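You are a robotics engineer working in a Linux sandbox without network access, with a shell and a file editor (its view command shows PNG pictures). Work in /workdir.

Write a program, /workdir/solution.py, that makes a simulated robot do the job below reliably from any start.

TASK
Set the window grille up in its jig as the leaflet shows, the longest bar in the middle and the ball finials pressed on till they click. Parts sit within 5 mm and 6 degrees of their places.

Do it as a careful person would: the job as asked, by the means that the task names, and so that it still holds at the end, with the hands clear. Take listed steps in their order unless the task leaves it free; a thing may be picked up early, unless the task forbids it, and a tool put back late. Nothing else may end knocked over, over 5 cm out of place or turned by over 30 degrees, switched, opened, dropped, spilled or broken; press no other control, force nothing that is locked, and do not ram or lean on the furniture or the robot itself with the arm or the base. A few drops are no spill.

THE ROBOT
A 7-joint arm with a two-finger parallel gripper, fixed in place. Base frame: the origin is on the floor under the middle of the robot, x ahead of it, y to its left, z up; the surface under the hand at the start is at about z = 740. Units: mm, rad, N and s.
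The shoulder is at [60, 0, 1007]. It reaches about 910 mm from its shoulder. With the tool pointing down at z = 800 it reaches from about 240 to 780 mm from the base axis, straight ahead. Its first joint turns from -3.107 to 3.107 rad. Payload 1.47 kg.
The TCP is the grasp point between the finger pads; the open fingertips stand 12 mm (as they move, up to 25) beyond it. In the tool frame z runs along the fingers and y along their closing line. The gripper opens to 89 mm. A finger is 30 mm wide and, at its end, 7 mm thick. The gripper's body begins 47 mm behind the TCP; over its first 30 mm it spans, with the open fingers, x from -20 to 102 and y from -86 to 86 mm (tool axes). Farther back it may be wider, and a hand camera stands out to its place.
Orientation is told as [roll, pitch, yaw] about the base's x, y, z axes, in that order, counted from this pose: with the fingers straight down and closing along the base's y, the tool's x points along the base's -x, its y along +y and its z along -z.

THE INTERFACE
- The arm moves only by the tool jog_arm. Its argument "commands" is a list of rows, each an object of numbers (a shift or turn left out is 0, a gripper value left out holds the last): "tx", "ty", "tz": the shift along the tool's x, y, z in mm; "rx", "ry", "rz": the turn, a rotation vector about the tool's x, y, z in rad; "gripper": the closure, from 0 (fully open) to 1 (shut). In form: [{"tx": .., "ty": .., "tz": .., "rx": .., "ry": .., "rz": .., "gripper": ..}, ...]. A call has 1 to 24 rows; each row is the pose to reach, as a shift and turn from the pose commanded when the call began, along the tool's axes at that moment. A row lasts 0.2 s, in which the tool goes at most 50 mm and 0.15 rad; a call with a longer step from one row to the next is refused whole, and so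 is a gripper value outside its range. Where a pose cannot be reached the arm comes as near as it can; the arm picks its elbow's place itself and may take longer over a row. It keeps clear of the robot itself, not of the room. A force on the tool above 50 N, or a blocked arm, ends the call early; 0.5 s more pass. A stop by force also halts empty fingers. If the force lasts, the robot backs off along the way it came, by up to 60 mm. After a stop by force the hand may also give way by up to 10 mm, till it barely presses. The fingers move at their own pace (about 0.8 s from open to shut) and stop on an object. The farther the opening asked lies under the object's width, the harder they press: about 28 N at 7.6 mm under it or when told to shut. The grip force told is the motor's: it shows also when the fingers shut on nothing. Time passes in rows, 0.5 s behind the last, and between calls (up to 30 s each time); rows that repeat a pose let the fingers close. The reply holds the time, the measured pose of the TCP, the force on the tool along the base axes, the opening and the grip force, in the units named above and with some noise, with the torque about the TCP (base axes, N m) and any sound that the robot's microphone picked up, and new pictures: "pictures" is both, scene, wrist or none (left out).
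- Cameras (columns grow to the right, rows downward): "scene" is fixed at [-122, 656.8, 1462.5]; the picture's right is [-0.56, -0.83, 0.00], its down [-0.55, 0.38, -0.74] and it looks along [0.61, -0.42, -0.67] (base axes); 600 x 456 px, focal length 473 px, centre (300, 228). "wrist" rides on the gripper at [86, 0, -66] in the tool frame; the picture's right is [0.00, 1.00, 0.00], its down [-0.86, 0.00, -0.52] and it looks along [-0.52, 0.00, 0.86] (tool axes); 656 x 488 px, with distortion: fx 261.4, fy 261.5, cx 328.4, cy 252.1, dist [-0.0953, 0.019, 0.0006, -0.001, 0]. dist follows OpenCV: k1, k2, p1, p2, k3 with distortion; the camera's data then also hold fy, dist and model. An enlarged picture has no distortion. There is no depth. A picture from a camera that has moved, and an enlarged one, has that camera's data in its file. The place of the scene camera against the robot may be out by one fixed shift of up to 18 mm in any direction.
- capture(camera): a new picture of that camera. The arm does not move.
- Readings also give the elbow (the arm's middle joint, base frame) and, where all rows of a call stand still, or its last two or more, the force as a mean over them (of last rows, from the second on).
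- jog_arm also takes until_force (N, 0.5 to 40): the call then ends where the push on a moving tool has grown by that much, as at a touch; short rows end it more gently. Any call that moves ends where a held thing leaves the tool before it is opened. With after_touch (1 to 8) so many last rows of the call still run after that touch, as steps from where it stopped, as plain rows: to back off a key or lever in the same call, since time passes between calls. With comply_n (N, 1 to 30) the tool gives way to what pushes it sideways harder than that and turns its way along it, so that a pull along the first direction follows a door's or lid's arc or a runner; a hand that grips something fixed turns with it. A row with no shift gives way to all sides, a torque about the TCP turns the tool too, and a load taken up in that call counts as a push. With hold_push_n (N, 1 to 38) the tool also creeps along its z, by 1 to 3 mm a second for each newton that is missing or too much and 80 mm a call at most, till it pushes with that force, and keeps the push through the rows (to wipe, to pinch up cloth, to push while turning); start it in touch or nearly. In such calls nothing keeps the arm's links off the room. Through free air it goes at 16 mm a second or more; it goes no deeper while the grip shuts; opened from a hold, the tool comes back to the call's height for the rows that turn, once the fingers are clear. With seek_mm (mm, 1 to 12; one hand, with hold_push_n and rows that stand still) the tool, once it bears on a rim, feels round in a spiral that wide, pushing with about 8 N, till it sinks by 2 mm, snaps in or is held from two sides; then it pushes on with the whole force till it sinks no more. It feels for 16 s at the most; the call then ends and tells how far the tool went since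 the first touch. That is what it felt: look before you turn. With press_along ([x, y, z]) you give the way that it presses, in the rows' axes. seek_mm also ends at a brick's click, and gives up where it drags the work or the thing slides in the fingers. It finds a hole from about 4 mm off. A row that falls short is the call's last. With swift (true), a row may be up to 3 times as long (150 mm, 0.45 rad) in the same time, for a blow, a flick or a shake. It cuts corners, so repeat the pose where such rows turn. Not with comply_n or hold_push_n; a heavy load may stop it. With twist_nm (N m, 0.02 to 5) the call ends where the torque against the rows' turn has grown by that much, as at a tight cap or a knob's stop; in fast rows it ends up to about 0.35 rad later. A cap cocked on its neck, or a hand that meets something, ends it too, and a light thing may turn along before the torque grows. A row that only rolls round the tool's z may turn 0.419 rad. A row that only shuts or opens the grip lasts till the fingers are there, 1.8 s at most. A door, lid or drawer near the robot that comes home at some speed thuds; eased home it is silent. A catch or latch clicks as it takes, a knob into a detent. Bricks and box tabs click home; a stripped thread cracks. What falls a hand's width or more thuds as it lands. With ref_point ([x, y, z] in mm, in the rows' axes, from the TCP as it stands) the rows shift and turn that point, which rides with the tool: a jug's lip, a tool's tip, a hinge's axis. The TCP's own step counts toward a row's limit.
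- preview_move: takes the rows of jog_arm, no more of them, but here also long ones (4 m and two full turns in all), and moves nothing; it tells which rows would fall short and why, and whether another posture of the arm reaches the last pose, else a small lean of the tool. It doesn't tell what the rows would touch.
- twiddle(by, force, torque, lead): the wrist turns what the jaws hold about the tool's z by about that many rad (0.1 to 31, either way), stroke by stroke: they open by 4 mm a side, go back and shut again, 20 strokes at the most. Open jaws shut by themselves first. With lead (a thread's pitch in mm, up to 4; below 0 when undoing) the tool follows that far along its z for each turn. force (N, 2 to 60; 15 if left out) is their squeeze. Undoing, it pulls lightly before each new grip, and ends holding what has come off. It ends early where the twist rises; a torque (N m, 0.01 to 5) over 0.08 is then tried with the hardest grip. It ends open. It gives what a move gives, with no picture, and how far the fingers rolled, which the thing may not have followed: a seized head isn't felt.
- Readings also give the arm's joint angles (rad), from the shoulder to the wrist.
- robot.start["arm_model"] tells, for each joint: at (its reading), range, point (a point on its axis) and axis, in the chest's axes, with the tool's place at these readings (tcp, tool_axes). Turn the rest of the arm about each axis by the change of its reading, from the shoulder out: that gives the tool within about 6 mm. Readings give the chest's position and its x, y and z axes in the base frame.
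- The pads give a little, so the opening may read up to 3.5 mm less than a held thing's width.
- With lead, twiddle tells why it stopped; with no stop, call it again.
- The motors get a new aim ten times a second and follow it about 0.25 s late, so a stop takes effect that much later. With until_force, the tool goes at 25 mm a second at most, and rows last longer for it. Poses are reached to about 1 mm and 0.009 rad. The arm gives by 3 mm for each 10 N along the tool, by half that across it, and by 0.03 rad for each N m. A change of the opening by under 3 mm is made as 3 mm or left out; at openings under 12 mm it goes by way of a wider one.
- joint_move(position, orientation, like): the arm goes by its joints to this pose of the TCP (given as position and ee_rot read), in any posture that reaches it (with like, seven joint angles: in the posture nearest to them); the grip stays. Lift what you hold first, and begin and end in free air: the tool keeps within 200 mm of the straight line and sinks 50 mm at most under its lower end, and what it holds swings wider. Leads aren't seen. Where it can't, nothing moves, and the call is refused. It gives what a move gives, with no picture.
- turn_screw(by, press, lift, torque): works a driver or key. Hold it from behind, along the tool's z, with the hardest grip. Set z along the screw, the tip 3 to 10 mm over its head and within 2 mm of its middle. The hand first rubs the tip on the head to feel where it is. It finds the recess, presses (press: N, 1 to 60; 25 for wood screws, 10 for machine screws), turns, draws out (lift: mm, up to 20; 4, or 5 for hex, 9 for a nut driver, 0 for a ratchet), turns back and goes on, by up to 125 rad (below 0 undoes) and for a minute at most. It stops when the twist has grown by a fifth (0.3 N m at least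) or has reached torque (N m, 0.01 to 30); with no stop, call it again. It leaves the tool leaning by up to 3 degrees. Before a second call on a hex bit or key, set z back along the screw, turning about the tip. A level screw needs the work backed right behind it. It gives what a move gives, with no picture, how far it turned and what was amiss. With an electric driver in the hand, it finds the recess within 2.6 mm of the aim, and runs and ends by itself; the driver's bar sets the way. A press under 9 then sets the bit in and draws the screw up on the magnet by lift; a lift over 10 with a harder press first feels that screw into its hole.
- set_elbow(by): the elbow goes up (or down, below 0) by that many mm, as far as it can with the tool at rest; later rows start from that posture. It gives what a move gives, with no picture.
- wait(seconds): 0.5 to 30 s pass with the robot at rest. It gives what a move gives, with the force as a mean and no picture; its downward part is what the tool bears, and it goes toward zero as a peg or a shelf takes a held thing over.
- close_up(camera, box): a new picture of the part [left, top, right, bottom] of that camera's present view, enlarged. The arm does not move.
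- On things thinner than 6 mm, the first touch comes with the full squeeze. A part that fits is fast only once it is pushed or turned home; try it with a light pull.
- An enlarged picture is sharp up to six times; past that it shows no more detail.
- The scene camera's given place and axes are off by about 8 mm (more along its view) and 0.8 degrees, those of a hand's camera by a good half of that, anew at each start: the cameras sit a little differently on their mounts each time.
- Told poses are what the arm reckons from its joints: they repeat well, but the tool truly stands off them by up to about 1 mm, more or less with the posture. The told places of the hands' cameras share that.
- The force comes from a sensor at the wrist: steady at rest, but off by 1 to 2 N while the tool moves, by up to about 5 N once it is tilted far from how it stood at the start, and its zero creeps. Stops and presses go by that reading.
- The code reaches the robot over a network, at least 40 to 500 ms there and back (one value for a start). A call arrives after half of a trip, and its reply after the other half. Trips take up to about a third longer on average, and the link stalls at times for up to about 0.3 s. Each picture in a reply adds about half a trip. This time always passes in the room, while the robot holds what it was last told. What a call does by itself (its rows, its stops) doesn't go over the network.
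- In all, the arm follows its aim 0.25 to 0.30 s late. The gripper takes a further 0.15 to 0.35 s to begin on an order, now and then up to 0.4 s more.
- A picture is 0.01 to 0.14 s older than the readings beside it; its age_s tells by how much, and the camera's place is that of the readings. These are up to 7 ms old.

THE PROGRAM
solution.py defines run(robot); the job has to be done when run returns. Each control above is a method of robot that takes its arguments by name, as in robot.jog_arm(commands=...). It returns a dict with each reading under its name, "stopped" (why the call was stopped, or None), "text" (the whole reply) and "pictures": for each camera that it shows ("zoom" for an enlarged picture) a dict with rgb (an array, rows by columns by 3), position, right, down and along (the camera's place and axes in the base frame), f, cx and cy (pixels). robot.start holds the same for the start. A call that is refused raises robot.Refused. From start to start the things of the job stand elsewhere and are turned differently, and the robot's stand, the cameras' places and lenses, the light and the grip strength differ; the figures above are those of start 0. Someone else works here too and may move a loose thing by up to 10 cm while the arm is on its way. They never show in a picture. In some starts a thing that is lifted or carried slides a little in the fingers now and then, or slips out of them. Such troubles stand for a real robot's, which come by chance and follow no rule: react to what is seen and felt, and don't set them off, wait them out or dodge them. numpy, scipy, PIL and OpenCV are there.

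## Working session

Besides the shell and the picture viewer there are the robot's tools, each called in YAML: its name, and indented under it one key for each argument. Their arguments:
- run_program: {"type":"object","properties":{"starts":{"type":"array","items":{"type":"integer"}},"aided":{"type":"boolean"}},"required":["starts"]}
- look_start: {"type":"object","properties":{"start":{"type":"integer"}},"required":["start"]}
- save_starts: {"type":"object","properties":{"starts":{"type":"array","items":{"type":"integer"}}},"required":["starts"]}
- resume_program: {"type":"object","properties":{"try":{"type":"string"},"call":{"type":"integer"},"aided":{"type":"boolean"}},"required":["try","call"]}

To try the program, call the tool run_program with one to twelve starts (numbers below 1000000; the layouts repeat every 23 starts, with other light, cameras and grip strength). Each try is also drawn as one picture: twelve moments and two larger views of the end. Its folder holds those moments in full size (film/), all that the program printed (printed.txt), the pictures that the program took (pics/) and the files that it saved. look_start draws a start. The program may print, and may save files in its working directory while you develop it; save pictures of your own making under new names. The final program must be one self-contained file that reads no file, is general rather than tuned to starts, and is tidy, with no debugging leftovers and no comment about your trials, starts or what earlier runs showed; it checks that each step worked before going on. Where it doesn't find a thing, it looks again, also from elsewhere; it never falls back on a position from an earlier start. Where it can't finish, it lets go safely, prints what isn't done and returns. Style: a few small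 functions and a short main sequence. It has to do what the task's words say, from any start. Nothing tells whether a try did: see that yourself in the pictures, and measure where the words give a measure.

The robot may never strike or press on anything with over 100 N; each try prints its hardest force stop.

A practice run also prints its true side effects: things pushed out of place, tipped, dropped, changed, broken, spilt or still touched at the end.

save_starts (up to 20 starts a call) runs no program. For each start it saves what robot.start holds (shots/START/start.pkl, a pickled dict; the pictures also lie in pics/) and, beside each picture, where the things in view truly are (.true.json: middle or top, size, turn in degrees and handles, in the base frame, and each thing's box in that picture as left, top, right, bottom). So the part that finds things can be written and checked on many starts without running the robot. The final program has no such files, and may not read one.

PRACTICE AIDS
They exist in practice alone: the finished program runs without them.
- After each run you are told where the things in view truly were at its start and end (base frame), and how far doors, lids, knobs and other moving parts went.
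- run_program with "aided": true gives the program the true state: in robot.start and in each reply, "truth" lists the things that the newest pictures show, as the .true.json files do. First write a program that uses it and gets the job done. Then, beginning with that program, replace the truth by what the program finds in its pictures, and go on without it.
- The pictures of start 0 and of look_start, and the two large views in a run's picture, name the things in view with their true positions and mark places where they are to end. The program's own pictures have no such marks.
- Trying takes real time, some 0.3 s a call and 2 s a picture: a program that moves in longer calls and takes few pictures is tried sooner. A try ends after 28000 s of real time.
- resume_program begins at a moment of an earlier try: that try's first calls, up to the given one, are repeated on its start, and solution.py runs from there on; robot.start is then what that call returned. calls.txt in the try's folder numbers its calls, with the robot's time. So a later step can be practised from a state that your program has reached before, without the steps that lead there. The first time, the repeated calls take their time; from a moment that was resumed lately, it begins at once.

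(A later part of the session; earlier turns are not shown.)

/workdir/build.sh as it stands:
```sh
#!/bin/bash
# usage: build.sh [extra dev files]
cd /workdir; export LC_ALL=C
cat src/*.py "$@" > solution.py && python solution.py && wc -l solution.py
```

```bash
cd /workdir && cat src/f_plan.py src/h_main.py hooks.py
```

```text
# ---------------------------------------------------------------- keeping clear of things

class Terrain:
    """The heights of all that stands in the way, widened by margins of 1.5, 3, 6, 12 and 24 mm."""

    def __init__(self, things, height):
        tops, levels = np.zeros(((MAP_HIGH - MAP_LOW) / 1.5).astype(int), 'f4'), []
        self.height, self.last = height, np.array(tops.shape) - 1
        for thing in things:
            points = apply(thing.T, thing.shape.skin)
            np.maximum.at(tops, self.cells(points), points[:, 2].astype('f4'))
        for step in range(1, 17):
            tops = cv2.dilate(tops, cv2.getStructuringElement((cv2.MORPH_CROSS, cv2.MORPH_RECT)[step % 2], (3, 3)))
            if step in (1, 2, 4, 8, 16):
                levels.append(np.maximum(tops + 0.6 * step, height + 0.6))
        self.levels = np.dstack(levels)

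    def cells(self, points):
        return tuple(np.moveaxis(np.clip(np.round((points[..., :2] - MAP_LOW) / 1.5), 0, self.last).astype(int), -1, 0))

    def depths(self, points):
        """How far each point lies under each of the levels."""
        return self.levels[self.cells(points)] - points[..., 2:]

    def headroom(self, points):
        """How far the points have to rise before they can travel, also over small parts that have strayed."""
        return max(self.depths(points)[..., 3].max(), self.height + 55 - points[..., 2].min())

    def crowding(self, points):
        """How hemmed in the points are: infinitely, if they would hit something."""
        counts = (self.depths(points) > 0).sum(0)
        return np.inf if counts[0] else np.sqrt(counts[1:]) @ [0.5, 0.12, 0.04, 0.015]


class Pilot(Arm):
    """An arm that finds its own way; load holds points on the carried part, in the tool's frame."""

    def __init__(self, robot):
        super().__init__(robot)
        self.load, self.wrist = np.zeros((0, 3)), robot.start['pictures']['wrist']
        self.camera, self.luck = inverse(self.at) @ camera_pose(self.wrist), np.random.default_rng(0)

    @property
    def points(self):
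        width = round(self.opening)
        return np.r_[envelope() if width > 80 else hand_points(width, width), self.load]

    def apart(self, points):
        """Whether the points keep away from the robot's own column."""
        return np.linalg.norm(points[..., :2] - self.kin.shoulder[:2], axis=-1).min() > 110

    def links_free(self, q, terrain):
        around = np.array([[0, 0, -60], [40, 0, -40], [-40, 0, -40], [0, 40, -40], [0, -40, -40]])
        return terrain.depths(self.kin.links(q)[:, :, None] + around)[..., 4].max((1, 2)) < 0

    def rate(self, poses, points, terrain, rise=0.0):
        """The posture for each pose of the tool, and the cost of getting there from rise mm above."""
        costs, highs, postures = np.full(len(poses), np.inf), np.array(poses), np.zeros((len(poses), 7))
        for k, (T, spots) in enumerate(zip(poses, itertools.cycle(points))):
            if T[2, 2] < -0.25 and self.apart(spots := apply(T, spots)):
                costs[k] = terrain.crowding(spots) + 1 + T[2, 2]
                highs[k, 2, 3] += max(rise, terrain.headroom(spots[::3]) + 12)
        free = np.isfinite(costs)
        if free.any():
            postures[free], strain = self.kin.solve(np.array(poses)[free])
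            above, reached = self.kin.follow(highs[free], postures[free])
            reached &= self.links_free(postures[free], terrain)
            costs[free] += np.where(reached, np.maximum(strain, self.kin.strain(above)), np.inf)
        return postures, costs

    def passable(self, a, b, terrain):
        """Whether the arm can go by its joints from one posture to the other."""
        for step in (0.2, 0.02):
            postures = np.linspace(a, b, int(np.abs(a - b).max() / step) + 2)
            points = apply(self.kin.forward(postures)[0], self.points[::3])
            if terrain.headroom(points) > 0 or not self.apart(points) or not self.links_free(postures, terrain).all():
                return False
        return True

    def exits(self, T, q, terrain, winding):
        """Ways out of a pose, as the pose straight above it to begin with and the postures to go through from there."""
        least = max(terrain.headroom(apply(T, self.points)) + 12, 0)
        poses = np.array([shift(z=least + more) @ T for more in (0, 50, 110, 180)])
        postures, reached = self.kin.follow(poses, np.tile(q, (len(poses), 1)))
        exits = [(T, [q]) for T, q in zip(poses[reached], postures[reached])] or [(T, [q])]
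        if winding:
            T, (q,) = exits[-1]
            inward = unit((self.kin.shoulder - T[:3, 3]) * [1, 1, 0])
            goals = np.array([shift(*UP * up + inward * pull) @ T for up in (0, 50, 120, 200, 300)
                              for pull in (0, 80, 200, -100)])
            postures, reached = self.kin.follow(goals, np.tile(q, (len(goals), 1)), 8, 10)
            others = np.clip(q + self.luck.normal(0, 0.35, (40, 7)), self.kin.low, self.kin.high)
            others = others[self.kin.forward(others)[0][:, 2, 3] > T[2, 3] + 40]
            exits += [(T, [q, via]) for via in np.r_[postures[reached], others] if self.passable(q, via, terrain)]
        return exits

    def routes(self, T, q, terrain):
        """Free ways to the pose, as the pose to rise to and the postures to go through, the short ones first."""
        for winding in (False, True):
            ways = itertools.product(self.exits(self.aim, self.q, terrain, winding), self.exits(T, q, terrain, winding))
            for (leave, out), (_, back) in sorted(ways, key=lambda way: np.linalg.norm(
                    np.diff([self.q, *way[0][1], *way[1][1][::-1], q], axis=0), axis=1).sum()):
                if self.passable(out[-1], back[-1], terrain):
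                    yield leave, out[1:] + back[::-1]

    def slide(self, T, speed):
        if np.abs(self.aim - T).max() > 0.02 and not self.jog(T, speed):
            raise Trouble('the hand was stopped on its way')

    def rise(self, terrain):
        """Lifts the tool straight up until it is clear of everything."""
        lift = terrain.headroom(apply(self.at, self.points)) + 12
        self.slide(shift(z=lift * (lift > 5)) @ self.aim, 100)

    def spread(self, width, terrain):
        """Lifts the empty hand until the fingers are free to move, and sets them to that opening."""
        if (lift := terrain.headroom(apply(self.at, envelope()))) > -7:
            self.jog(shift(z=lift + 12) @ self.aim, 100)
        if abs(self.opening - width) > 1:
            self.set_fingers(width)

    def go(self, T, q, terrain):
        """Takes the tool to a pose, in a posture like q, over the top of all that is in between."""
        for leave, postures in self.routes(T, q, terrain):
            if leave[2, 3] > self.aim[2, 3] + 3:
                self.slide(leave, 100)
            for posture in postures:
                if np.abs(posture - self.q).max() > 0.015:
                    self.swing(posture)
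            return self.slide(T, 80)
        raise Trouble('there is no free way for the arm')

    def settle(self, T):
        """Nudges the tool until it is measured at this pose."""
        for _ in range(2):
            if not self.jog(T @ inverse(self.at) @ self.aim, 40, rest=1):
                raise Trouble('the hand was stopped on its way')

    def face(self, point, sight, distance, terrain):
        """Brings the camera to look at a point from about that far, as nearly along sight as it can."""
        poses = np.array([hand(yaw, tilt) for yaw in range(0, 360, 15) for tilt in range(-45, 61, 15)] * 3)
        cameras, extra = poses @ self.camera, np.repeat([0, 50, 120], len(poses) // 3)
        sights = cameras[:, :3, :3] @ unit(np.array([0, -0.15, 1]))
        poses[:, :3, 3] = point - sights * (distance + extra[:, None]) - cameras[:, :3, 3]
        lines = point - sights[:, None] * np.linspace(45, distance, 25)[:, None]
        blind = (terrain.depths(lines)[..., 1] > 0).any(1)
        wishes = 6 * np.linalg.norm(sights - unit(sight), axis=1) + extra / 80 + 2.5 * blind
        best = wishes.argsort()[:120]
        postures, costs = self.rate(poses[best], [np.r_[self.points[::2], self.points[::6] + [0, 0, 20]]], terrain)
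        k = np.argmin(costs + wishes[best])
        if not np.isfinite(costs[k]):
            raise Trouble('there is nowhere to look from')
        self.go(poses[best][k], postures[k], terrain)

    def view(self, mount=np.eye(4), points=None):
        """A picture of the wrist camera, enlarged round the points if there are any."""
        self.pause()
        if points is None:
            return View(self.call('capture', camera='wrist')['pictures']['wrist'], self.at, self.opening, mount)
        seen = apply(inverse(self.at @ self.camera @ mount), points)
        seen = np.c_[np.clip(seen[:, :2] / seen[:, 2:].clip(1), -1.4, 1.4), np.ones(len(seen))]
        pixels = cv2.projectPoints(seen, np.zeros(3), np.zeros(3), lens(self.wrist), np.array(self.wrist['dist']))[0][:, 0]
        size = np.array(self.wrist['rgb'].shape[1::-1])
        half = size / 2 * np.clip(((np.ptp(pixels, axis=0) + 40) / size).max(), 0.17, 0.8)
        middle = np.clip((pixels.min(0) + pixels.max(0)) / 2, half, size - half)
        box = np.r_[middle - half, middle + half].round().astype(int).tolist()
        return View(self.call('close_up', camera='wrist', box=box)['pictures']['zoom'], self.at, self.opening, mount)


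# ---------------------------------------------------------------- the job

def build(fitter):
    """The leaflet's steps, in their order."""
    fitter.survey()
    fitter.take_stock()
    jig = fitter.stock(JIG)[0]
    base = fitter.install(Seat(RAIL, shift(z=JIG_TOP + 4), jig))
    fitter.make_room()
    bars = {}
    for k, kind in ((0, SHORT_BAR), (4, SHORT_BAR), (1, MEDIUM_BAR), (3, MEDIUM_BAR), (2, LONG_BAR)):
        top = SOCKET_FLOOR - kind.shape.low[2]
        bars[k] = fitter.install(Seat(kind, shift(STATIONS[k], 0, top - JIG_TOP - 4), base))
    for k in (0, 2, 4):
        fitter.install(Seat(SLEEVE, shift(z=bars[k].shape.low[2] - SOCKET_FLOOR + JIG_TOP + 38), bars[k]))
    middle = fitter.install(Seat(RAIL, base.T @ shift(z=68), drop=55))
    for x in STATIONS[:4] + PITCH / 2:
        fitter.install(Seat(RING, shift(x, 0, 27) @ turn('x', 90), middle))
    fitter.install(Seat(RAIL, base.T @ shift(z=122), drop=15))
    for k in (0, 4, 1, 3, 2):
        fitter.install(Seat(FINIAL, shift(z=12), bars[k]))


def run(robot):
    fitter = Fitter(robot)
    try:
        build(fitter)
    except Trouble as trouble:
        mounted = [thing.kind for thing in fitter.bench.mounted] if fitter.bench else []
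        left = [f'{count - mounted.count(kind)} x {kind.name}' for kind, count in STOCK.items()
                if kind.grips and mounted.count(kind) < count]
        print(f'Stopped, as {trouble}. Not mounted: {", ".join(left)}.')


# ---- development hooks (not part of the final program)
import os, pickle, time, traceback
os.makedirs('dev', exist_ok=True)
_log = open('dev/log.txt', 'w', buffering=1); _S = dict(t=0, n=0, pic=0, truth=None, depth=0, calls=0, fitter=None, quiet=0)
np.set_printoptions(suppress=True, precision=1, linewidth=200)
def L(*a): print(f"{_S['calls']:4d} {_S['t']:6.0f} {time.process_time():4.0f}", ' ' * _S['depth'], *a, file=_log)
def _rel(T):
    f = _S['fitter']; j = [t for t in f.bench.fixtures if t.kind is JIG] if f and f.bench else []
    return inverse(j[0].T) @ T if j else T
def _p(T): return str(_rel(T)[:3, 3])
def _draw(view, things, others):
    im = np.clip(view.rgb, 0, 255).astype('u1')
    for t in things:
        P, _ = outline(t, view, [o for o in others if o is not t], 500)
        for p in (view.project(P) if len(P) else []): cv2.circle(im, (int(round(p[0] * 16)), int(round(p[1] * 16))), 8, (0, 255, 0), -1, cv2.LINE_AA, 4)
    return im
class _Spy:
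    def __init__(s, robot): s.r = robot; s.start = robot.start; s.Refused = robot.Refused
    def __getattr__(s, name):
        def call(**k):
            try: r = getattr(s.r, name)(**k)
            except s.Refused as e: L('REFUSED', name, e); raise
            _S['calls'] += 1; _S['t'] = r.get('t', _S['t'])
            if r.get('truth'): _S['truth'] = r['truth']
            if r.get('stopped') or 'heard' in r['text'] or 'out of reach' in r['text']:
                L('  ~', name, str(r.get('stopped')).replace('stopped in ', '').replace('the force on the tool ', 'F ')[:24], *[x[:60] for x in r['text'].split('\n') if 'heard' in x or 'reach' in x], 'z', r['position'][2], 'F', r['force'], 'op', r['opening'])
            return r
        return call
def _err(thing):
    tr = [(np.subtract(thing.middle, u['centre']), u) for u in _S['truth'] or [] if thing.kind.name.replace(' bar', '') in u['name']]
    if not tr: return ''
    e, u = min(tr, key=lambda x: np.linalg.norm(x[0]))
    return f"e={e} tilt {u.get('tilt')}" if np.linalg.norm(e) < 25 else ''
_fit = fit
def fit(thing, views, others, shifts, turns, frame=None):
    T0 = thing.T; m = _fit(thing, views, others, shifts, turns, frame); axes = np.eye(3)
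    if _S['quiet']: _S.get('ms', []).append(m); return m
    _S['n'] += 1; d = axes.T @ (thing.place - T0[:3, 3]); r = np.degrees(axes.T @ rotvec(thing.T[:3, :3] @ T0[:3, :3].T))
    if shifts[0] != 3:
        L(f"fit#{_S['n']} {thing.kind.name} m={m:.2f} d={d} r={r}", _err(thing))
        cv2.imwrite(f"dev/f{_S['n']:04d}.jpg", np.hstack([_draw(v, [thing], others) for v in views[-2:]])[..., ::-1])
    pickle.dump(dict(kind=thing.kind.name, T0=T0, T=thing.T, views=[v.id for v in views], others=[(o.kind.name, o.T) for o in others], shifts=shifts, turns=turns, frame=frame, m=m, truth=_S['truth']), open(f"dev/f{_S['n']:04d}.pkl", 'wb'))
    return m
_vi = View.__init__
def _view(self, picture, tool, opening, mount=np.eye(4)):
    _vi(self, picture, tool, opening, mount); _S['pic'] += 1; self.id = _S['pic']
    pickle.dump((dict(picture, rgb=cv2.imencode('.jpg', picture['rgb'], [1, 97])[1]), tool, opening, mount), open(f'dev/v{self.id:04d}.pkl', 'wb'))
View.__init__ = _view
def _wrap(cls, name, before=None, after=None, quiet=0):
    old = getattr(cls, name)
    def new(self, *a, **k):
        if before: L(name, before(self, *a, **k))
        _S['depth'] += 1; _S['quiet'] += quiet
        try: r = old(self, *a, **k)
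        except Trouble as e: L('TROUBLE in', name, e); raise
        finally: _S['depth'] -= 1; _S['quiet'] -= quiet
        if after: L(name, '->', after(self, r))
        return r
    setattr(cls, name, new)
def _hand(T): T = _rel(T); return f'{T[:3,3]} yaw {heading(np.cross(UP, T[:3,1])):.0f} tilt {np.degrees(np.arcsin(T[2,0])):.0f}'
def _state(f): 
    b = f.bench; return dict(wood=b.wood, mount=b.mount, height=b.height, top=b.top.astype('f2'), q=f.arm.q, **{n: [(t.kind.name, t.T, t.examined) for t in getattr(b, n)] for n in ('fixtures', 'loose', 'mounted')})
def _save(f, seat):
    pickle.dump(_state(f), open(f"dev/s{_S['calls']:04d}.pkl", 'wb')); return f'==== {seat.kind.name} {_p(seat.T)}'
_wrap(Bench, 'best', None, lambda b, r: ' '.join(f'{t.kind.name} {t.note[0]:.2f}/{t.note[1]:.2f} {t.middle.round()}' for _, t in b.rated[:len(r) + 1]), 1)
_wrap(Fitter, 'survey', lambda f, **k: _count('survey'))
_wrap(Fitter, 'install', _save)
_wrap(Fitter, 'examine', lambda f, t: f'{t.kind.name} {_p(t.T)}', lambda f, r: r)
_wrap(Fitter, 'plans', None, lambda f, r: f'{len(r)} best {r[0][0]:.1f} held {r[0][2].held[:3,3]}' if r else 'none')
_wrap(Fitter, 'take', lambda f, t, h, T, q: f'{t.kind.name} {_hand(T)}', lambda f, r: f'op {f.arm.opening} held {f.hold.held[:3,3]}')
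_wrap(Fitter, 'put', lambda f, s: '')
_wrap(Fitter, 'lower', lambda f, T, e: _hand(T), lambda f, r: f'{r} {_p(f.arm.at)} F {f.arm.force}')
_wrap(Fitter, 'press', None, lambda f, r: r)
_wrap(Fitter, 'lay_down', lambda f: '')
_wrap(Fitter, 'feel_down', lambda f: '')
_wrap(Arm, 'seek', lambda a: '')
_wrap(Fitter, 'find_urgent', None, lambda f, r: [(t.kind.name, _p(t.T)) for t in f.urgent])
_search = search
def search(thing, *a):
    T0 = thing.T; _S['quiet'] += 1; _search(thing, *a); _S['quiet'] -= 1
    if thing.T is not T0: L('search moved', thing.kind.name, thing.place - T0[:3, 3], np.degrees(rotvec(T0[:3, :3].T @ thing.T[:3, :3])))
_wrap(Fitter, 'sits', lambda f, t, s: '', lambda f, r: r)
class _Stop(Exception): pass
_CFG = eval(open('/workdir/dev.cfg').read())
_tk = Fitter.take
def _take(f, *a):
    _tk(f, *a)
    if _luck.random() < _CFG.get('drop', {}).get(_START, 0):
        L('DROP', f.part.kind.name); f.arm.set_fingers(f.hold.width + 25); f.arm.pause(); f.arm.set_fingers(0); raise Trouble('dropped for a test')
Fitter.take = _take
def _droptest(f):
    f.survey(); f.take_stock(); jig = f.stock(JIG)[0]
    for kind in [RAIL, SHORT_BAR, RAIL, MEDIUM_BAR, SLEEVE, RAIL, LONG_BAR, RING, SHORT_BAR, FINIAL, RAIL, MEDIUM_BAR]:
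        f.setbacks = 0; _save(f, Seat(kind, jig.T))
        for k in range(5):
            with f.attempt():
                things = f.stock(kind)
                if k == 0: old = list(things); _CFG['drop'][_START] = 1; thing = things[_luck.integers(len(things))]; old.remove(thing)
                else: _CFG['drop'][_START] = 0; thing = ([t for t in things if t not in old] or things)[0]
                way, seat = f.stopover(f.takings(thing), f.bench.free_rests(kind, f.arm.kin.shoulder)); f.take(*way)
                if kind is RAIL or k == 0: f.put(f.origin if _luck.random() < 0.5 else seat)
                else: f.put(seat)
                L('RECOVERED', kind.name, k); break
        else: L('STOP not recovered', kind.name)
def _count(name):
    _S[name] = _S.get(name, 0) + 1
    if _S[name] > _CFG[name]: raise _Stop(name)
    return ''
_wrap(Fitter, 'recover', lambda f: _count('recover'))
def _chk(f, *v):
    _S['h0'] = f.hold.held; _S['ms'] = []; _S['n'] += 1
    pickle.dump(dict(kind=f.part.kind.name, T0=f.arm.at @ f.hold.held, at=f.arm.at, views=[x.id for x in v], others=[], truth=_S['truth']), open(f"dev/f{_S['n']:04d}.pkl", 'wb'))
_ch = Fitter.check_hold
def _check(f, *v):
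    _chk(f, *v); _S['quiet'] += 1
    try: _ch(f, *v)
    finally:
        _S['quiet'] -= 1; h0, h = _S['h0'], inverse(f.arm.at) @ f.part.T
        L(f"hold#{_S['n']} m={'/'.join(f'{m*100:.0f}' for m in _S['ms'])} d={(h - h0)[:3, 3]} r={np.degrees(rotvec(h[:3, :3] @ h0[:3, :3].T))} op={f.arm.opening}", _err(f.part))
        cv2.imwrite(f"dev/f{_S['n']:04d}.jpg", np.hstack([_draw(x.carried(f.arm.at), [f.part], []) for x in v])[..., ::-1])
Fitter.check_hold = _check
_fi = Fitter.__init__
def _init(self, robot): _fi(self, robot); _S['fitter'] = self
Fitter.__init__ = _init
_run = run
def _resume(robot):
    d, n = open('/workdir/resume.txt').read().split(); d = f'/workdir/runs/{d}/dev'; n = int(n)
    st, b = pickle.load(open(f'{d}/start.pkl', 'rb')), pickle.load(open(f'{d}/s{n:04d}.pkl', 'rb')); _S['calls'] = n
    now = dict(robot.start); robot.start = st; K = {k.name: k for k in STOCK}
    def init(self, r):
        _init(self, r); self.arm.read(now); self.arm.aim = self.arm.at
        B = self.bench = Bench.__new__(Bench); B.mistakes = []
        B.wood, B.mount, B.height, B.top = b['wood'], b['mount'], b['height'], b['top'].astype('f4')
        for name in ('fixtures', 'loose', 'mounted'):
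            setattr(B, name, [Thing(K[k], T) for k, T, _ in b[name]])
            for t, (_, _, e) in zip(getattr(B, name), b[name]): t.examined = e
        done = list(B.mounted); inst = self.install
        self.take_stock = lambda: None; self.make_room = lambda: None; sv = self.survey
        def first(): self.survey = sv
        self.survey = first
        self.install = lambda seat: done.pop(0) if done else inst(seat)
    Fitter.__init__ = init
def run(robot):
    cv2.setNumThreads(1)
    if robot.start['t'] > 1: _resume(robot)
    global _START, _luck, build
    _START = [k for k in range(12) if np.array_equal(pickle.load(open(f'/workdir/shots/{k}/start.pkl', 'rb'))['pictures']['scene']['position'], robot.start['pictures']['scene']['position'])]
    _START = (_START + [-1])[0]; L('start', _START, os.getcwd()); _luck = np.random.default_rng(_START + 100 + _CFG.get('seed', 0))
    if _START in _CFG.get('droptest', ()): build = _droptest; _CFG.update(survey=40, recover=40)
    pickle.dump({k: v for k, v in robot.start.items()}, open('dev/start.pkl', 'wb'))
    try: _run(_Spy(robot))
    except _Stop as e: L('STOP', e)
    except Exception: L(traceback.format_exc()); print('CRASH', traceback.format_exc()[-300:])
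    import resource; L('end', resource.getrusage(0).ru_maxrss // 1000, 'MB')
```

```bash
cd /workdir && cat src/g_work.py; cat an.py; cat lg.py
```

```text
# ---------------------------------------------------------------- handling the parts

SURE_MATCH, FAIR_MATCH = 0.38, 0.28
HOVER = 45


def spiral(step):
    """A small level shift that is a little wider and goes another way at each step."""
    return shift(*apply(turn('z', 137.5 * step), [np.sqrt(step), 0, 0]))


class Seat:
    """Where a part is to go: its pose against a guide, if there is one, and how far above that it may be let go."""

    def __init__(self, kind, T, guide=None, drop=4.0):
        self.kind, self.offset, self.guide, self.drop = kind, T, guide, drop

    @property
    def T(self):
        return self.guide.T @ self.offset if self.guide else self.offset

    def raised(self, height):
        return shift(*height * (self.guide.T[:3, 2] if self.guide else UP)) @ self.T

    def entry(self, terrain):
        """How far above its seat the part hangs free."""
        return terrain.depths(apply(self.T, self.kind.shape.skin))[:, 0].max() + 4


class Fitter:
    """Finds the parts, takes them and sets them in their seats; part is the one in the hand."""

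    def __init__(self, robot):
        self.arm, self.bench, self.part = Pilot(robot), None, None
        self.setbacks, self.urgent = 0, []

    # Looking

    def tour(self, stops, terrain, mount):
        """Pictures from stops given as (bearing, distance, height, yaw, tilt) round the shoulder."""
        views = []
        for bearing, distance, height, yaw, tilt in stops:
            T = shift(*self.arm.kin.shoulder[:2]) @ turn('z', bearing) @ shift(distance, 0, height) @ hand(yaw, tilt)
            postures, costs = self.arm.rate([T], [self.arm.points], terrain)
            if np.isfinite(costs[0]):
                self.arm.go(T, postures[0], terrain)
                views.append(self.arm.view(mount))
        return views

    def survey(self, anew=False):
        """Looks the whole bench over for all that is missing, or for all loose parts anew; from other places each time."""
        known = self.bench is not None
        terrain = self.bench.hazards() if known and not self.bench.missing(LEAFLET) else Terrain([], 950)
        mount, offset = (self.bench.mount, self.arm.luck.uniform(-12, 12)) if known else (np.eye(4), 0)
        self.arm.spread(89, terrain)
        views = self.tour([(a + offset, 420, 1220, 0, 30) for a in (-40, 0, 40, 80)], terrain, mount)
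        bench = self.bench or Bench(views, 740.0)
        bearings = [a + offset for a in range(132, -133, -12)
                    if bench.inset(apply(turn('z', a + offset), [520, 0, 0]) + self.arm.kin.shoulder) > 50]
        looks = itertools.cycle([(540, 1060, 35, 30), (370, 1060, 65, 15), (540, 1060, -35, 30), (370, 1060, -65, 15)])
        views += self.tour([(a, *look) for a, look in zip(bearings, looks)], terrain, mount)
        if not known:
            bench.gauge(views)
        if anew:
            bench.loose.clear()
        bench.find(views)
        self.bench = bench

    def look(self, thing, bearing, slant):
        """A close picture of the thing, seen toward that bearing and so many degrees off the vertical."""
        sight = apply(turn('z', bearing) @ turn('y', -slant), -UP)
        self.arm.face(thing.middle, sight, 170 + 0.4 * thing.shape.size, self.bench.hazards(thing))
        return self.arm.view(self.bench.mount, np.r_[thing.points + 10, thing.points - 10])

    def examine(self, thing):
        """Takes the thing's exact pose from two close pictures; False if it is not there."""
        others, outward = self.bench.around(thing), heading(thing.place - self.arm.kin.shoulder)
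        self.arm.spread(89, self.bench.terrain())
        views = [self.look(thing, outward + side, 30) for side in (-55, 55)]
        about, post = shift(*thing.middle), thing.kind in BARS and thing.T[2, 2] > 0.9
        guesses = [Thing(thing.kind, about @ turn('z', yaw) @ inverse(about) @ thing.T)
                   for yaw in (range(0, 360, 30) if thing.kind is FINIAL else range(0, 90, 15) if post else [0])]
        yaw, loose = min(12, 500 / thing.shape.size), thing in self.bench.loose
        rise, lean = (3, yaw / 4) if loose else (0.1, 0.02)
        matches = [fit(guess, views, others, (3, 3, rise), (lean, lean, yaw)) for guess in guesses]
        thing.T = guesses[np.argmax(matches)].T
        if loose:
            search(thing, views, others, self.bench.height)
        match = fit(thing, views, others, (1, 1, rise / 3), (lean, lean, yaw / 2))
        thing.examined = credible(thing, match, views, others, self.bench.height) > SURE_MATCH if loose else match > FAIR_MATCH
        return thing.examined

    def stock(self, kind):
        """The things of a kind that are not mounted, each seen from close by; looks round again while any is missing."""
        bench = self.bench
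        pool = bench.loose if kind.grips else bench.fixtures
        for surveys in range(5):
            if surveys:
                self.survey()
            for thing in [thing for thing in pool if thing.kind is kind and not thing.examined]:
                if not self.examine(thing):
                    bench.dismiss(thing)
            if not bench.missing(kind):
                break
        things = [thing for thing in pool if thing.kind is kind]
        if not things:
            raise Trouble(f'no {kind.name} is to be found')
        return things

    def take_stock(self):
        """Finds all the parts and fixtures."""
        for kind in STOCK:
            if kind is not LEAFLET:
                with contextlib.suppress(Trouble):
                    self.stock(kind)
        self.find_urgent()

    # Planning

    def placings(self, seat, holds, terrain, slack=0.0):
        """For each hold the cost, the part's spin and the posture of the best way into the seat."""
        ways = [(k, spin, drop, shift(z=drop) @ T) for k, hold in enumerate(holds)
                for spin, T in zip(seat.kind.spins, seat.T @ seat.kind.spins @ inverse(hold.held))
                if T[2, 2] < -0.25 and (drop := hold.shortfall(T, terrain)) <= seat.drop + slack]
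        entry = seat.entry(terrain)
        postures, costs = self.arm.rate([way[3] for way in ways], [holds[way[0]].points for way in ways], terrain,
                                        entry + HOVER)
        best, foot = [(np.inf, None, None)] * len(holds), Thing(seat.kind, seat.T).foot
        for (k, spin, drop, T), q, cost in zip(ways, postures, costs):
            sight = np.linspace((T @ self.arm.camera)[:3, 3], foot, 40) + UP * (entry + 12)
            cost += 2 * np.sqrt(drop) + 3 * max(T[2, 0] - 0.3, 0) + 3 * (terrain.depths(sight)[:, 1] > 0).any()
            best[k] = min(best[k], (cost, spin, q), key=lambda way: way[0])
        return best

    def takings(self, thing, more=(), without=()):
        """Ways to take hold of the thing, as (cost, thing, grip, the tool's pose, posture)."""
        terrain, ways, parts = self.bench.terrain(more, [thing, *without]), [], thing.T @ thing.kind.spins
        for grip in thing.kind.grips:
            tools = parts @ inverse(grip.held)
            level = np.abs(tools[:, 2, 1]) < np.abs(tools[:, 2, 1]).min() + 0.12
            for T in tools[level & (np.abs(parts[:, 2, 2] - grip.attitude[2, 2]) < 0.55) & (tools[:, 2, 2] < -0.25)]:
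                if (drop := grip.shortfall(T, terrain)) < 3:
                    ways.append((grip, drop, shift(z=drop) @ T))
        postures, costs = self.arm.rate([way[2] for way in ways], [way[0].points for way in ways], terrain, 60)
        return [(cost + grip.cost + drop / 2, thing, grip, T, q)
                for (grip, drop, T), q, cost in zip(ways, postures, costs) if np.isfinite(cost)]

    def plans(self, takings, seat):
        """Those of the takings that bring the part into the seat, best first."""
        grips = list(dict.fromkeys(way[2] for way in takings))
        terrain = self.bench.terrain(without=[way[1] for way in takings])
        onward = {grip: way[0] for grip, way in zip(grips, self.placings(seat, grips, terrain))}
        plans = [(cost + onward[way[1]] + self.arm.luck.uniform(0, self.setbacks) - 5 * (way[0] in self.urgent), *way)
                 for cost, *way in takings if np.isfinite(onward[way[1]])]
        return sorted(plans, key=lambda plan: plan[0])

    def stopover(self, takings, rests):
        """The best of the takings that bring the part to the first of these rests that it can get to, and its seat."""
        for rest in rests:
            if plans := self.plans(takings, seat := Seat(rest.kind, rest.T, drop=7 if rest.kind is RAIL else 4)):
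                return plans[0][1:], seat
        raise Trouble('a part cannot be taken hold of')

    def choose(self, things, seat):
        """A way to take one of the things, and where to: the seat, or a stopover on the bench for a better grip."""
        astray = [thing for thing in things if np.linalg.norm(thing.place - seat.T[:3, 3]) < 25]
        takings = [way for thing in astray or things for way in self.takings(thing)]
        if plans := self.plans(takings, seat):
            return plans[0][1:], seat
        rests = self.bench.free_rests(seat.kind, self.arm.kin.shoulder) if takings else []
        later = self.plans([way for rest in rests[:24] for way in self.takings(rest)], seat)
        return self.stopover(takings, dict.fromkeys([plan[1] for plan in later] + rests))

    def find_urgent(self):
        """Notes the parts that can be got at now, but hardly once the bars stand in the jig."""
        bars = [thing for thing in self.bench.loose if thing.kind in BARS]
        grille = [Thing(GRILLE, self.stock(JIG)[0].T)]
        self.urgent = [thing for thing in self.bench.loose if thing not in bars
                       and (later := len(self.takings(thing, grille, bars))) < 4 and len(self.takings(thing)) > later]

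    # Handling

    def take(self, thing, hold, T, q):
        """Takes hold of the thing with the tool at T and lifts it clear."""
        arm, bench, terrain = self.arm, self.bench, self.bench.terrain()
        arm.spread(hold.width + SLACK, terrain)
        arm.go(shift(z=55) @ T, q, terrain)
        before, thing.examined = thing.T, False
        view = arm.view(bench.mount, thing.points)
        yaw = min(3, 200 / thing.shape.size)
        if fit(thing, [view], bench.around(thing), (1.5, 1.5, 0.4), (0.5, 0.5, yaw)) < SURE_MATCH:
            thing.T = before
            raise Trouble(f'the {thing.kind.name} is not where it was')
        T = thing.T @ inverse(before) @ T
        arm.settle(shift(z=arm.at[2, 3] - T[2, 3]) @ T)
        arm.jog(shift(z=T[2, 3] - arm.at[2, 3]) @ arm.aim, 20, until_force=6)
        if arm.at[2, 3] > T[2, 3] + 2:
            raise Trouble(f'the fingers do not get round the {thing.kind.name}')
        arm.set_fingers(0)
        if not self.grips(hold.width):
            arm.set_fingers(hold.width + SLACK)
            bench.dismiss(thing)
            raise Trouble(f'the fingers missed the {thing.kind.name}')
        bench.loose.remove(thing)
        self.part, self.origin, self.taken_at = thing, Seat(thing.kind, thing.T, drop=12), (T, q)
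        self.hold = Hold(hold.held, hold.width)
        self.carry(inverse(arm.at) @ thing.T)
        arm.jog(shift(z=10) @ arm.aim, 25)
        arm.rise(bench.terrain())
        self.check_hold(arm.view(bench.mount, apply(arm.at, arm.load)))

    def grips(self, width):
        return width - 4.5 < self.arm.opening < width + 6

    def carry(self, held):
        self.hold.held, self.arm.load = held, apply(held, self.part.shape.sample)

    def check_hold(self, *views):
        """Makes sure that the part is still in the fingers, and takes its pose there from the views."""
        part, at, guesses = self.part, self.arm.at, []
        views, roll, pads = [view.carried(at) for view in views], 4 if part.kind is FINIAL else 0.3, at @ shift(z=14)
        swung = [(5, 0.1, angle) for angle in range(-90, 91, 10)]
        for play, doubt, angle in [(0.4, 0, 0), (1.5, 0.025, 0), (6, 0.06, 0)] + swung:
            if not self.grips(self.hold.width) or (angle and max(guess[0] for guess in guesses) > SURE_MATCH + 0.07):
                break
            guess = Thing(part.kind, pads @ turn('y', angle) @ inverse(pads) @ at @ self.hold.held)
            swing = play * np.clip(200 / part.shape.size, 1, 3)
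            match = fit(guess, views, self.bench.things, (play, 0.5, play), (roll, swing, roll), pads)
            guesses.append((match - doubt, guess.T))
        match, T = max(guesses, key=lambda guess: guess[0], default=(0, None))
        if match < FAIR_MATCH:
            raise Trouble(f'the {part.kind.name} has slipped')
        part.T = T
        self.carry(inverse(at) @ T)

    def line_up(self, seat, spin, height):
        """Looks at the part and at its guide from two heights over the seat, until they are seen to be in line."""
        arm, guide, views = self.arm, seat.guide, []
        home = guide and guide.T
        for above in (HOVER, 12, 25, 6):
            before = seat.raised(height + above) @ spin @ inverse(self.hold.held)
            arm.jog(before, 80)
            target = seat.raised(height - 30)[:3, 3]
            views = views[-1:] + [arm.view(self.bench.mount, np.r_[apply(arm.at, arm.load), [target - 15, target + 15]])]
            self.check_hold(*views)
            if len(views) < 2:
                continue
            if guide:
                guide.T, lean = home, 0.8 if guide.kind in BARS else 0.05
                if fit(guide, views, self.bench.around(guide) + [self.part], (0.8, 0.8, 0.3), (lean, lean, 0.2),
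                       shift(*guide.foot)) < FAIR_MATCH:
                    guide.T = home
            after = seat.raised(height + above) @ spin @ inverse(self.hold.held)
            if np.linalg.norm(apply(after, arm.load) - apply(before, arm.load), axis=1).max() < 5:
                return

    def lower(self, T, engaged):
        """Lowers the tool to T; False if it does not get there. Less than engaged mm from there it feels round."""
        arm = self.arm
        bias, lowest, pecks = inverse(arm.at) @ arm.aim, np.inf, 0
        while pecks < 8:
            aside = spiral(max(pecks - 1, 0))
            if pecks > 1:
                arm.jog(shift(z=2) @ arm.aim, 20)
                arm.jog(aside @ shift(z=arm.at[2, 3] - T[2, 3]) @ T @ bias, 20)
            arm.jog(aside @ shift(z=-1.5) @ T @ bias, 15, until_force=14 if pecks else 7)
            left = arm.at[2, 3] - T[2, 3]
            if left < 3 or not self.grips(self.hold.width) or (pecks and left > engaged):
                break
            pecks, lowest = 1 if left < lowest - 5 else pecks + 1, min(lowest, left)
        if left >= 3 and self.part.kind is FINIAL and self.grips(self.hold.width):
            arm.seek()
        return arm.at[2, 3] - T[2, 3] < 3 and self.grips(self.hold.width)

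    def press(self, clicks):
        """Presses down until the count of clicks heard has passed that number; False if it does not."""
        arm, start, calm = self.arm, self.arm.aim, self.arm.force[2]
        while arm.clicks == clicks and arm.force[2] - calm < 39 and start[2, 3] - arm.aim[2, 3] < 26:
            arm.jog(shift(z=-2.5) @ arm.aim, 10)
        arm.jog(start, 20)
        return arm.clicks > clicks

    def put(self, seat):
        """Sets the held part in the seat, a finial until it clicks, and takes the hand away."""
        arm, terrain, clicks = self.arm, self.bench.terrain(), self.arm.clicks
        cost, spin, q = self.placings(seat, [self.hold], terrain, 2)[0]
        if not np.isfinite(cost):
            raise Trouble(f'the {seat.kind.name} does not go in as it is held')
        entry, snaps = seat.entry(terrain), seat.kind is FINIAL and seat.guide
        arm.go(seat.raised(entry + HOVER) @ spin @ inverse(self.hold.held), q, terrain)
        for attempt in range(6):
            self.line_up(seat, spin, entry)
            T = seat.T @ spin @ inverse(self.hold.held)
            drop = max(self.hold.shortfall(T, terrain), 2.0 if snaps else 0)
            if drop > seat.drop + 3:
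                raise Trouble(f'the {seat.kind.name} does not go in as it is held')
            arm.settle(spiral(attempt) @ seat.raised(entry) @ inverse(seat.T) @ T)
            if self.lower(spiral(attempt) @ shift(z=drop) @ T, entry - drop - 9) and (not snaps or self.press(clicks)):
                return self.let_go(seat.T)
            arm.jog(shift(z=T[2, 3] + entry - arm.at[2, 3] + 5) @ arm.aim, 30)
        raise Trouble(f'the {seat.kind.name} does not go in')

    def let_go(self, T):
        """Opens the fingers, leaving the part at about this pose."""
        self.arm.jog(shift(z=max(self.arm.at[2, 3] - self.arm.aim[2, 3], 0)) @ self.arm.aim, 20)
        self.arm.set_fingers(self.hold.width + SLACK)
        self.part.T, self.part.examined = T, False
        self.bench.loose.append(self.part)
        self.part, self.arm.load = None, np.zeros((0, 3))
        self.arm.rise(self.bench.terrain())

    def lay_down(self):
        """Lays the held part on a clear patch of the bench."""
        terrain = self.bench.terrain()
        for rest in self.bench.free_rests(self.part.kind, self.arm.kin.shoulder):
            if np.isfinite(self.placings(seat := Seat(rest.kind, rest.T, drop=10), [self.hold], terrain)[0][0]):
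                return self.put(seat)

    def feel_down(self):
        """Lowers a part that hangs askew in the fingers to where it was taken, by feel."""
        arm, terrain, (T, q) = self.arm, self.bench.terrain(), self.taken_at
        arm.load = np.vstack([apply(turn('y', angle), arm.load[::6]) for angle in range(-90, 91, 15)])
        arm.go(shift(z=max(terrain.headroom(apply(T, arm.points)), 0)) @ T, q, terrain)
        arm.jog(shift(z=3) @ T, 25, until_force=6)
        self.let_go(self.origin.T)

    def recover(self):
        """Frees the hand after trouble: a part that is still held goes back where it came from, or on the bench."""
        for way_out in (lambda: self.put(self.origin), self.lay_down, self.feel_down):
            self.arm.pause()
            if self.part and self.arm.opening > 5:
                with contextlib.suppress(Trouble):
                    self.arm.rise(self.bench.terrain())
                    way_out()
        if self.part:
            self.arm.set_fingers(self.hold.width + 2 * SLACK)
        self.part, self.arm.load = None, np.zeros((0, 3))

    @contextlib.contextmanager
    def attempt(self):
        """Guards a try: after trouble the hand is freed, and after repeated trouble all is looked for anew."""
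        try:
            yield
        except Trouble as trouble:
            print(f'Trying again: {trouble}.')
            self.recover()
            self.setbacks += 1
            if self.setbacks % 3 == 0:
                with contextlib.suppress(Trouble):
                    self.survey(anew=True)

    def sits(self, thing, seat):
        """Whether the thing is seen to sit in its seat."""
        jig = self.stock(JIG)[0]
        outward = heading(jig.T[:3, 1] * np.sign(jig.T[:3, 1] @ (jig.place - self.arm.kin.shoulder)))
        self.arm.spread(89, self.bench.terrain())
        views, lean = [], min(2.5, 200 / thing.shape.size)
        for side, slant in ((20, 50), (-35, 45), (60, 35)):
            views.append(self.look(Thing(seat.kind, seat.T), outward + side, slant))
            thing.T = seat.T
            match = fit(thing, views, self.bench.around(thing), (1.5, 1.5, 2.5), (lean, lean, lean))
            off = np.abs(thing.points - apply(seat.T, thing.shape.sample)).max(0)
            if match > FAIR_MATCH and off[2] < 3.5 and off[:2].max() < 5.5:
                thing.T = seat.T
                fit(thing, views, self.bench.around(thing), (1.2, 1.2, 0.2), (0.01, 0.01, lean / 2))
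                return True
        return False

    def make_room(self):
        """Moves the parts that the grille would wall in to the open bench."""
        self.setbacks = 0
        for _ in range(8):
            with self.attempt():
                self.take_stock()
                if not self.urgent:
                    return
                thing = self.urgent[self.setbacks % len(self.urgent)]
                way, seat = self.stopover(self.takings(thing), self.bench.free_rests(thing.kind, self.arm.kin.shoulder))
                self.take(*way)
                self.put(seat)

    def install(self, seat):
        """Brings a part of the right kind into the seat, trying again after any trouble; returns the part."""
        self.setbacks = 0
        for _ in range(12):
            with self.attempt():
                (thing, *way), goal = self.choose(self.stock(seat.kind), seat)
                self.take(thing, *way)
                self.put(goal)
                if goal is seat and self.sits(thing, seat):
                    self.bench.loose.remove(thing)
                    self.bench.mounted.append(thing)
                    return thing
        raise Trouble(f'a {seat.kind.name} could not be set in its place')
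# anomalies of runs: an.py 019
import sys,re,glob,collections,numpy as np
M=collections.defaultdict(list)
for run in sorted(glob.glob(f'/workdir/runs/{sys.argv[1]}*')):
    print('##',run.split('/')[-1]); ctx=''; kind=''; out=[]; last=''
    for l in open(run+'/dev/log.txt'):
        m=re.match(r' *(\d+) +(\d+) +(\d+) +(.*)',l)
        if not m: out.append(l.rstrip()); continue
        n=m[1]; t=re.sub(r'\s+',' ',m[4]).replace('[ ','[').replace(' ]',']'); w=t.split()
        if w[0] in('examine','take','put','sits') and '->' not in t: ctx=w[0]
        if w[0]=='take' and '->' not in t: kind=t[5:].split(' [')[0]
        f=re.match(r'fit#(\d+) (.*) m=([\d.]+)',t)
        if f: M[(f[2].split()[-1] if 'bar' in f[2] and 'rack' not in f[2] else f[2],ctx)].append(float(f[3])); last=t
        h=re.match(r'hold#(\d+) m=(\d+)/(\d+)/(\d+)[/\d]* d=\[(.*?)\] r=\[(.*?)\]',t)
        if h:
            M[((kind.split() or ['?'])[-1],'hold')].append(max(map(int,h.groups()[1:4]))/100); d,r=(np.abs(np.array(x.split(),float)).max() for x in h.groups()[4:6])
            if d>2.5 or r>(4 if kind in('finial','ring','sleeve') else 1.5): out.append(f'{n} {kind} {t[:75]}')
        if 'examine -> False' in t: out.append(f'{n} reject {last[:32]}'+(' REAL' if 'e=' in last else ''))
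        elif 'TROUBLE' in t or 'REFUSED' in t or 'STOP' in t or t.startswith(('lay_down','feel_down','seek','DROP','RECOVERED','find_urgent -> [(')) or t.startswith('end'): out.append(f'{n} {t[:90]}'+(f' t={m[2]} cpu={m[3]}' if t.startswith('end') else ''))
        elif '-> False' in t: out.append(f'{n} {kind} {t[:15]}')
        elif t.startswith('survey') and n!='0': out.append(f'{n} survey')
        elif t.startswith('~') and 'F changed' not in t and 'snap' not in t: out.append(f'{n} {kind} {t[:80]}')
    print(' | '.join(out))
if len(sys.argv)>2:
  for k in sorted(M): print(*k,len(M[k]),np.percentile(M[k],[0,10,50]).round(2),end='; ')
import sys,re
# condensed log: lg.py RUN [from] [to] [-v]
run=sys.argv[1]; a=int(sys.argv[2]) if len(sys.argv)>2 else 0; b=int(sys.argv[3]) if len(sys.argv)>3 else 10**9
for l in open(f'/workdir/runs/{run}/dev/log.txt'):
    m=re.match(r' *(\d+) +(\d+) +(\d+) +(.*)',l)
    if not m: print(l.rstrip()); continue
    n=int(m[1]); t=m[4]
    if not a<=n<=b or t.startswith(('plans -> none','put','sits ')) and not 'False' in t: continue
    t=re.sub(r'\s+',' ',t).replace('[ ','[').replace(' ]',']').replace('-0. ','0 ').replace('0. ','0 ').replace('-0.]','0]').replace('0.]','0]').replace(' tilt 0','').replace(' tilt None','')
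    print(n,t[:170])
```

```bash
cd /workdir && echo "dict(survey=14, recover=14, droptest=(), drop={})" > dev.cfg && rm -rf runs/*/pics && ./build.sh hooks.py && cp -r src src_022
```

```text
1675 solution.py
```

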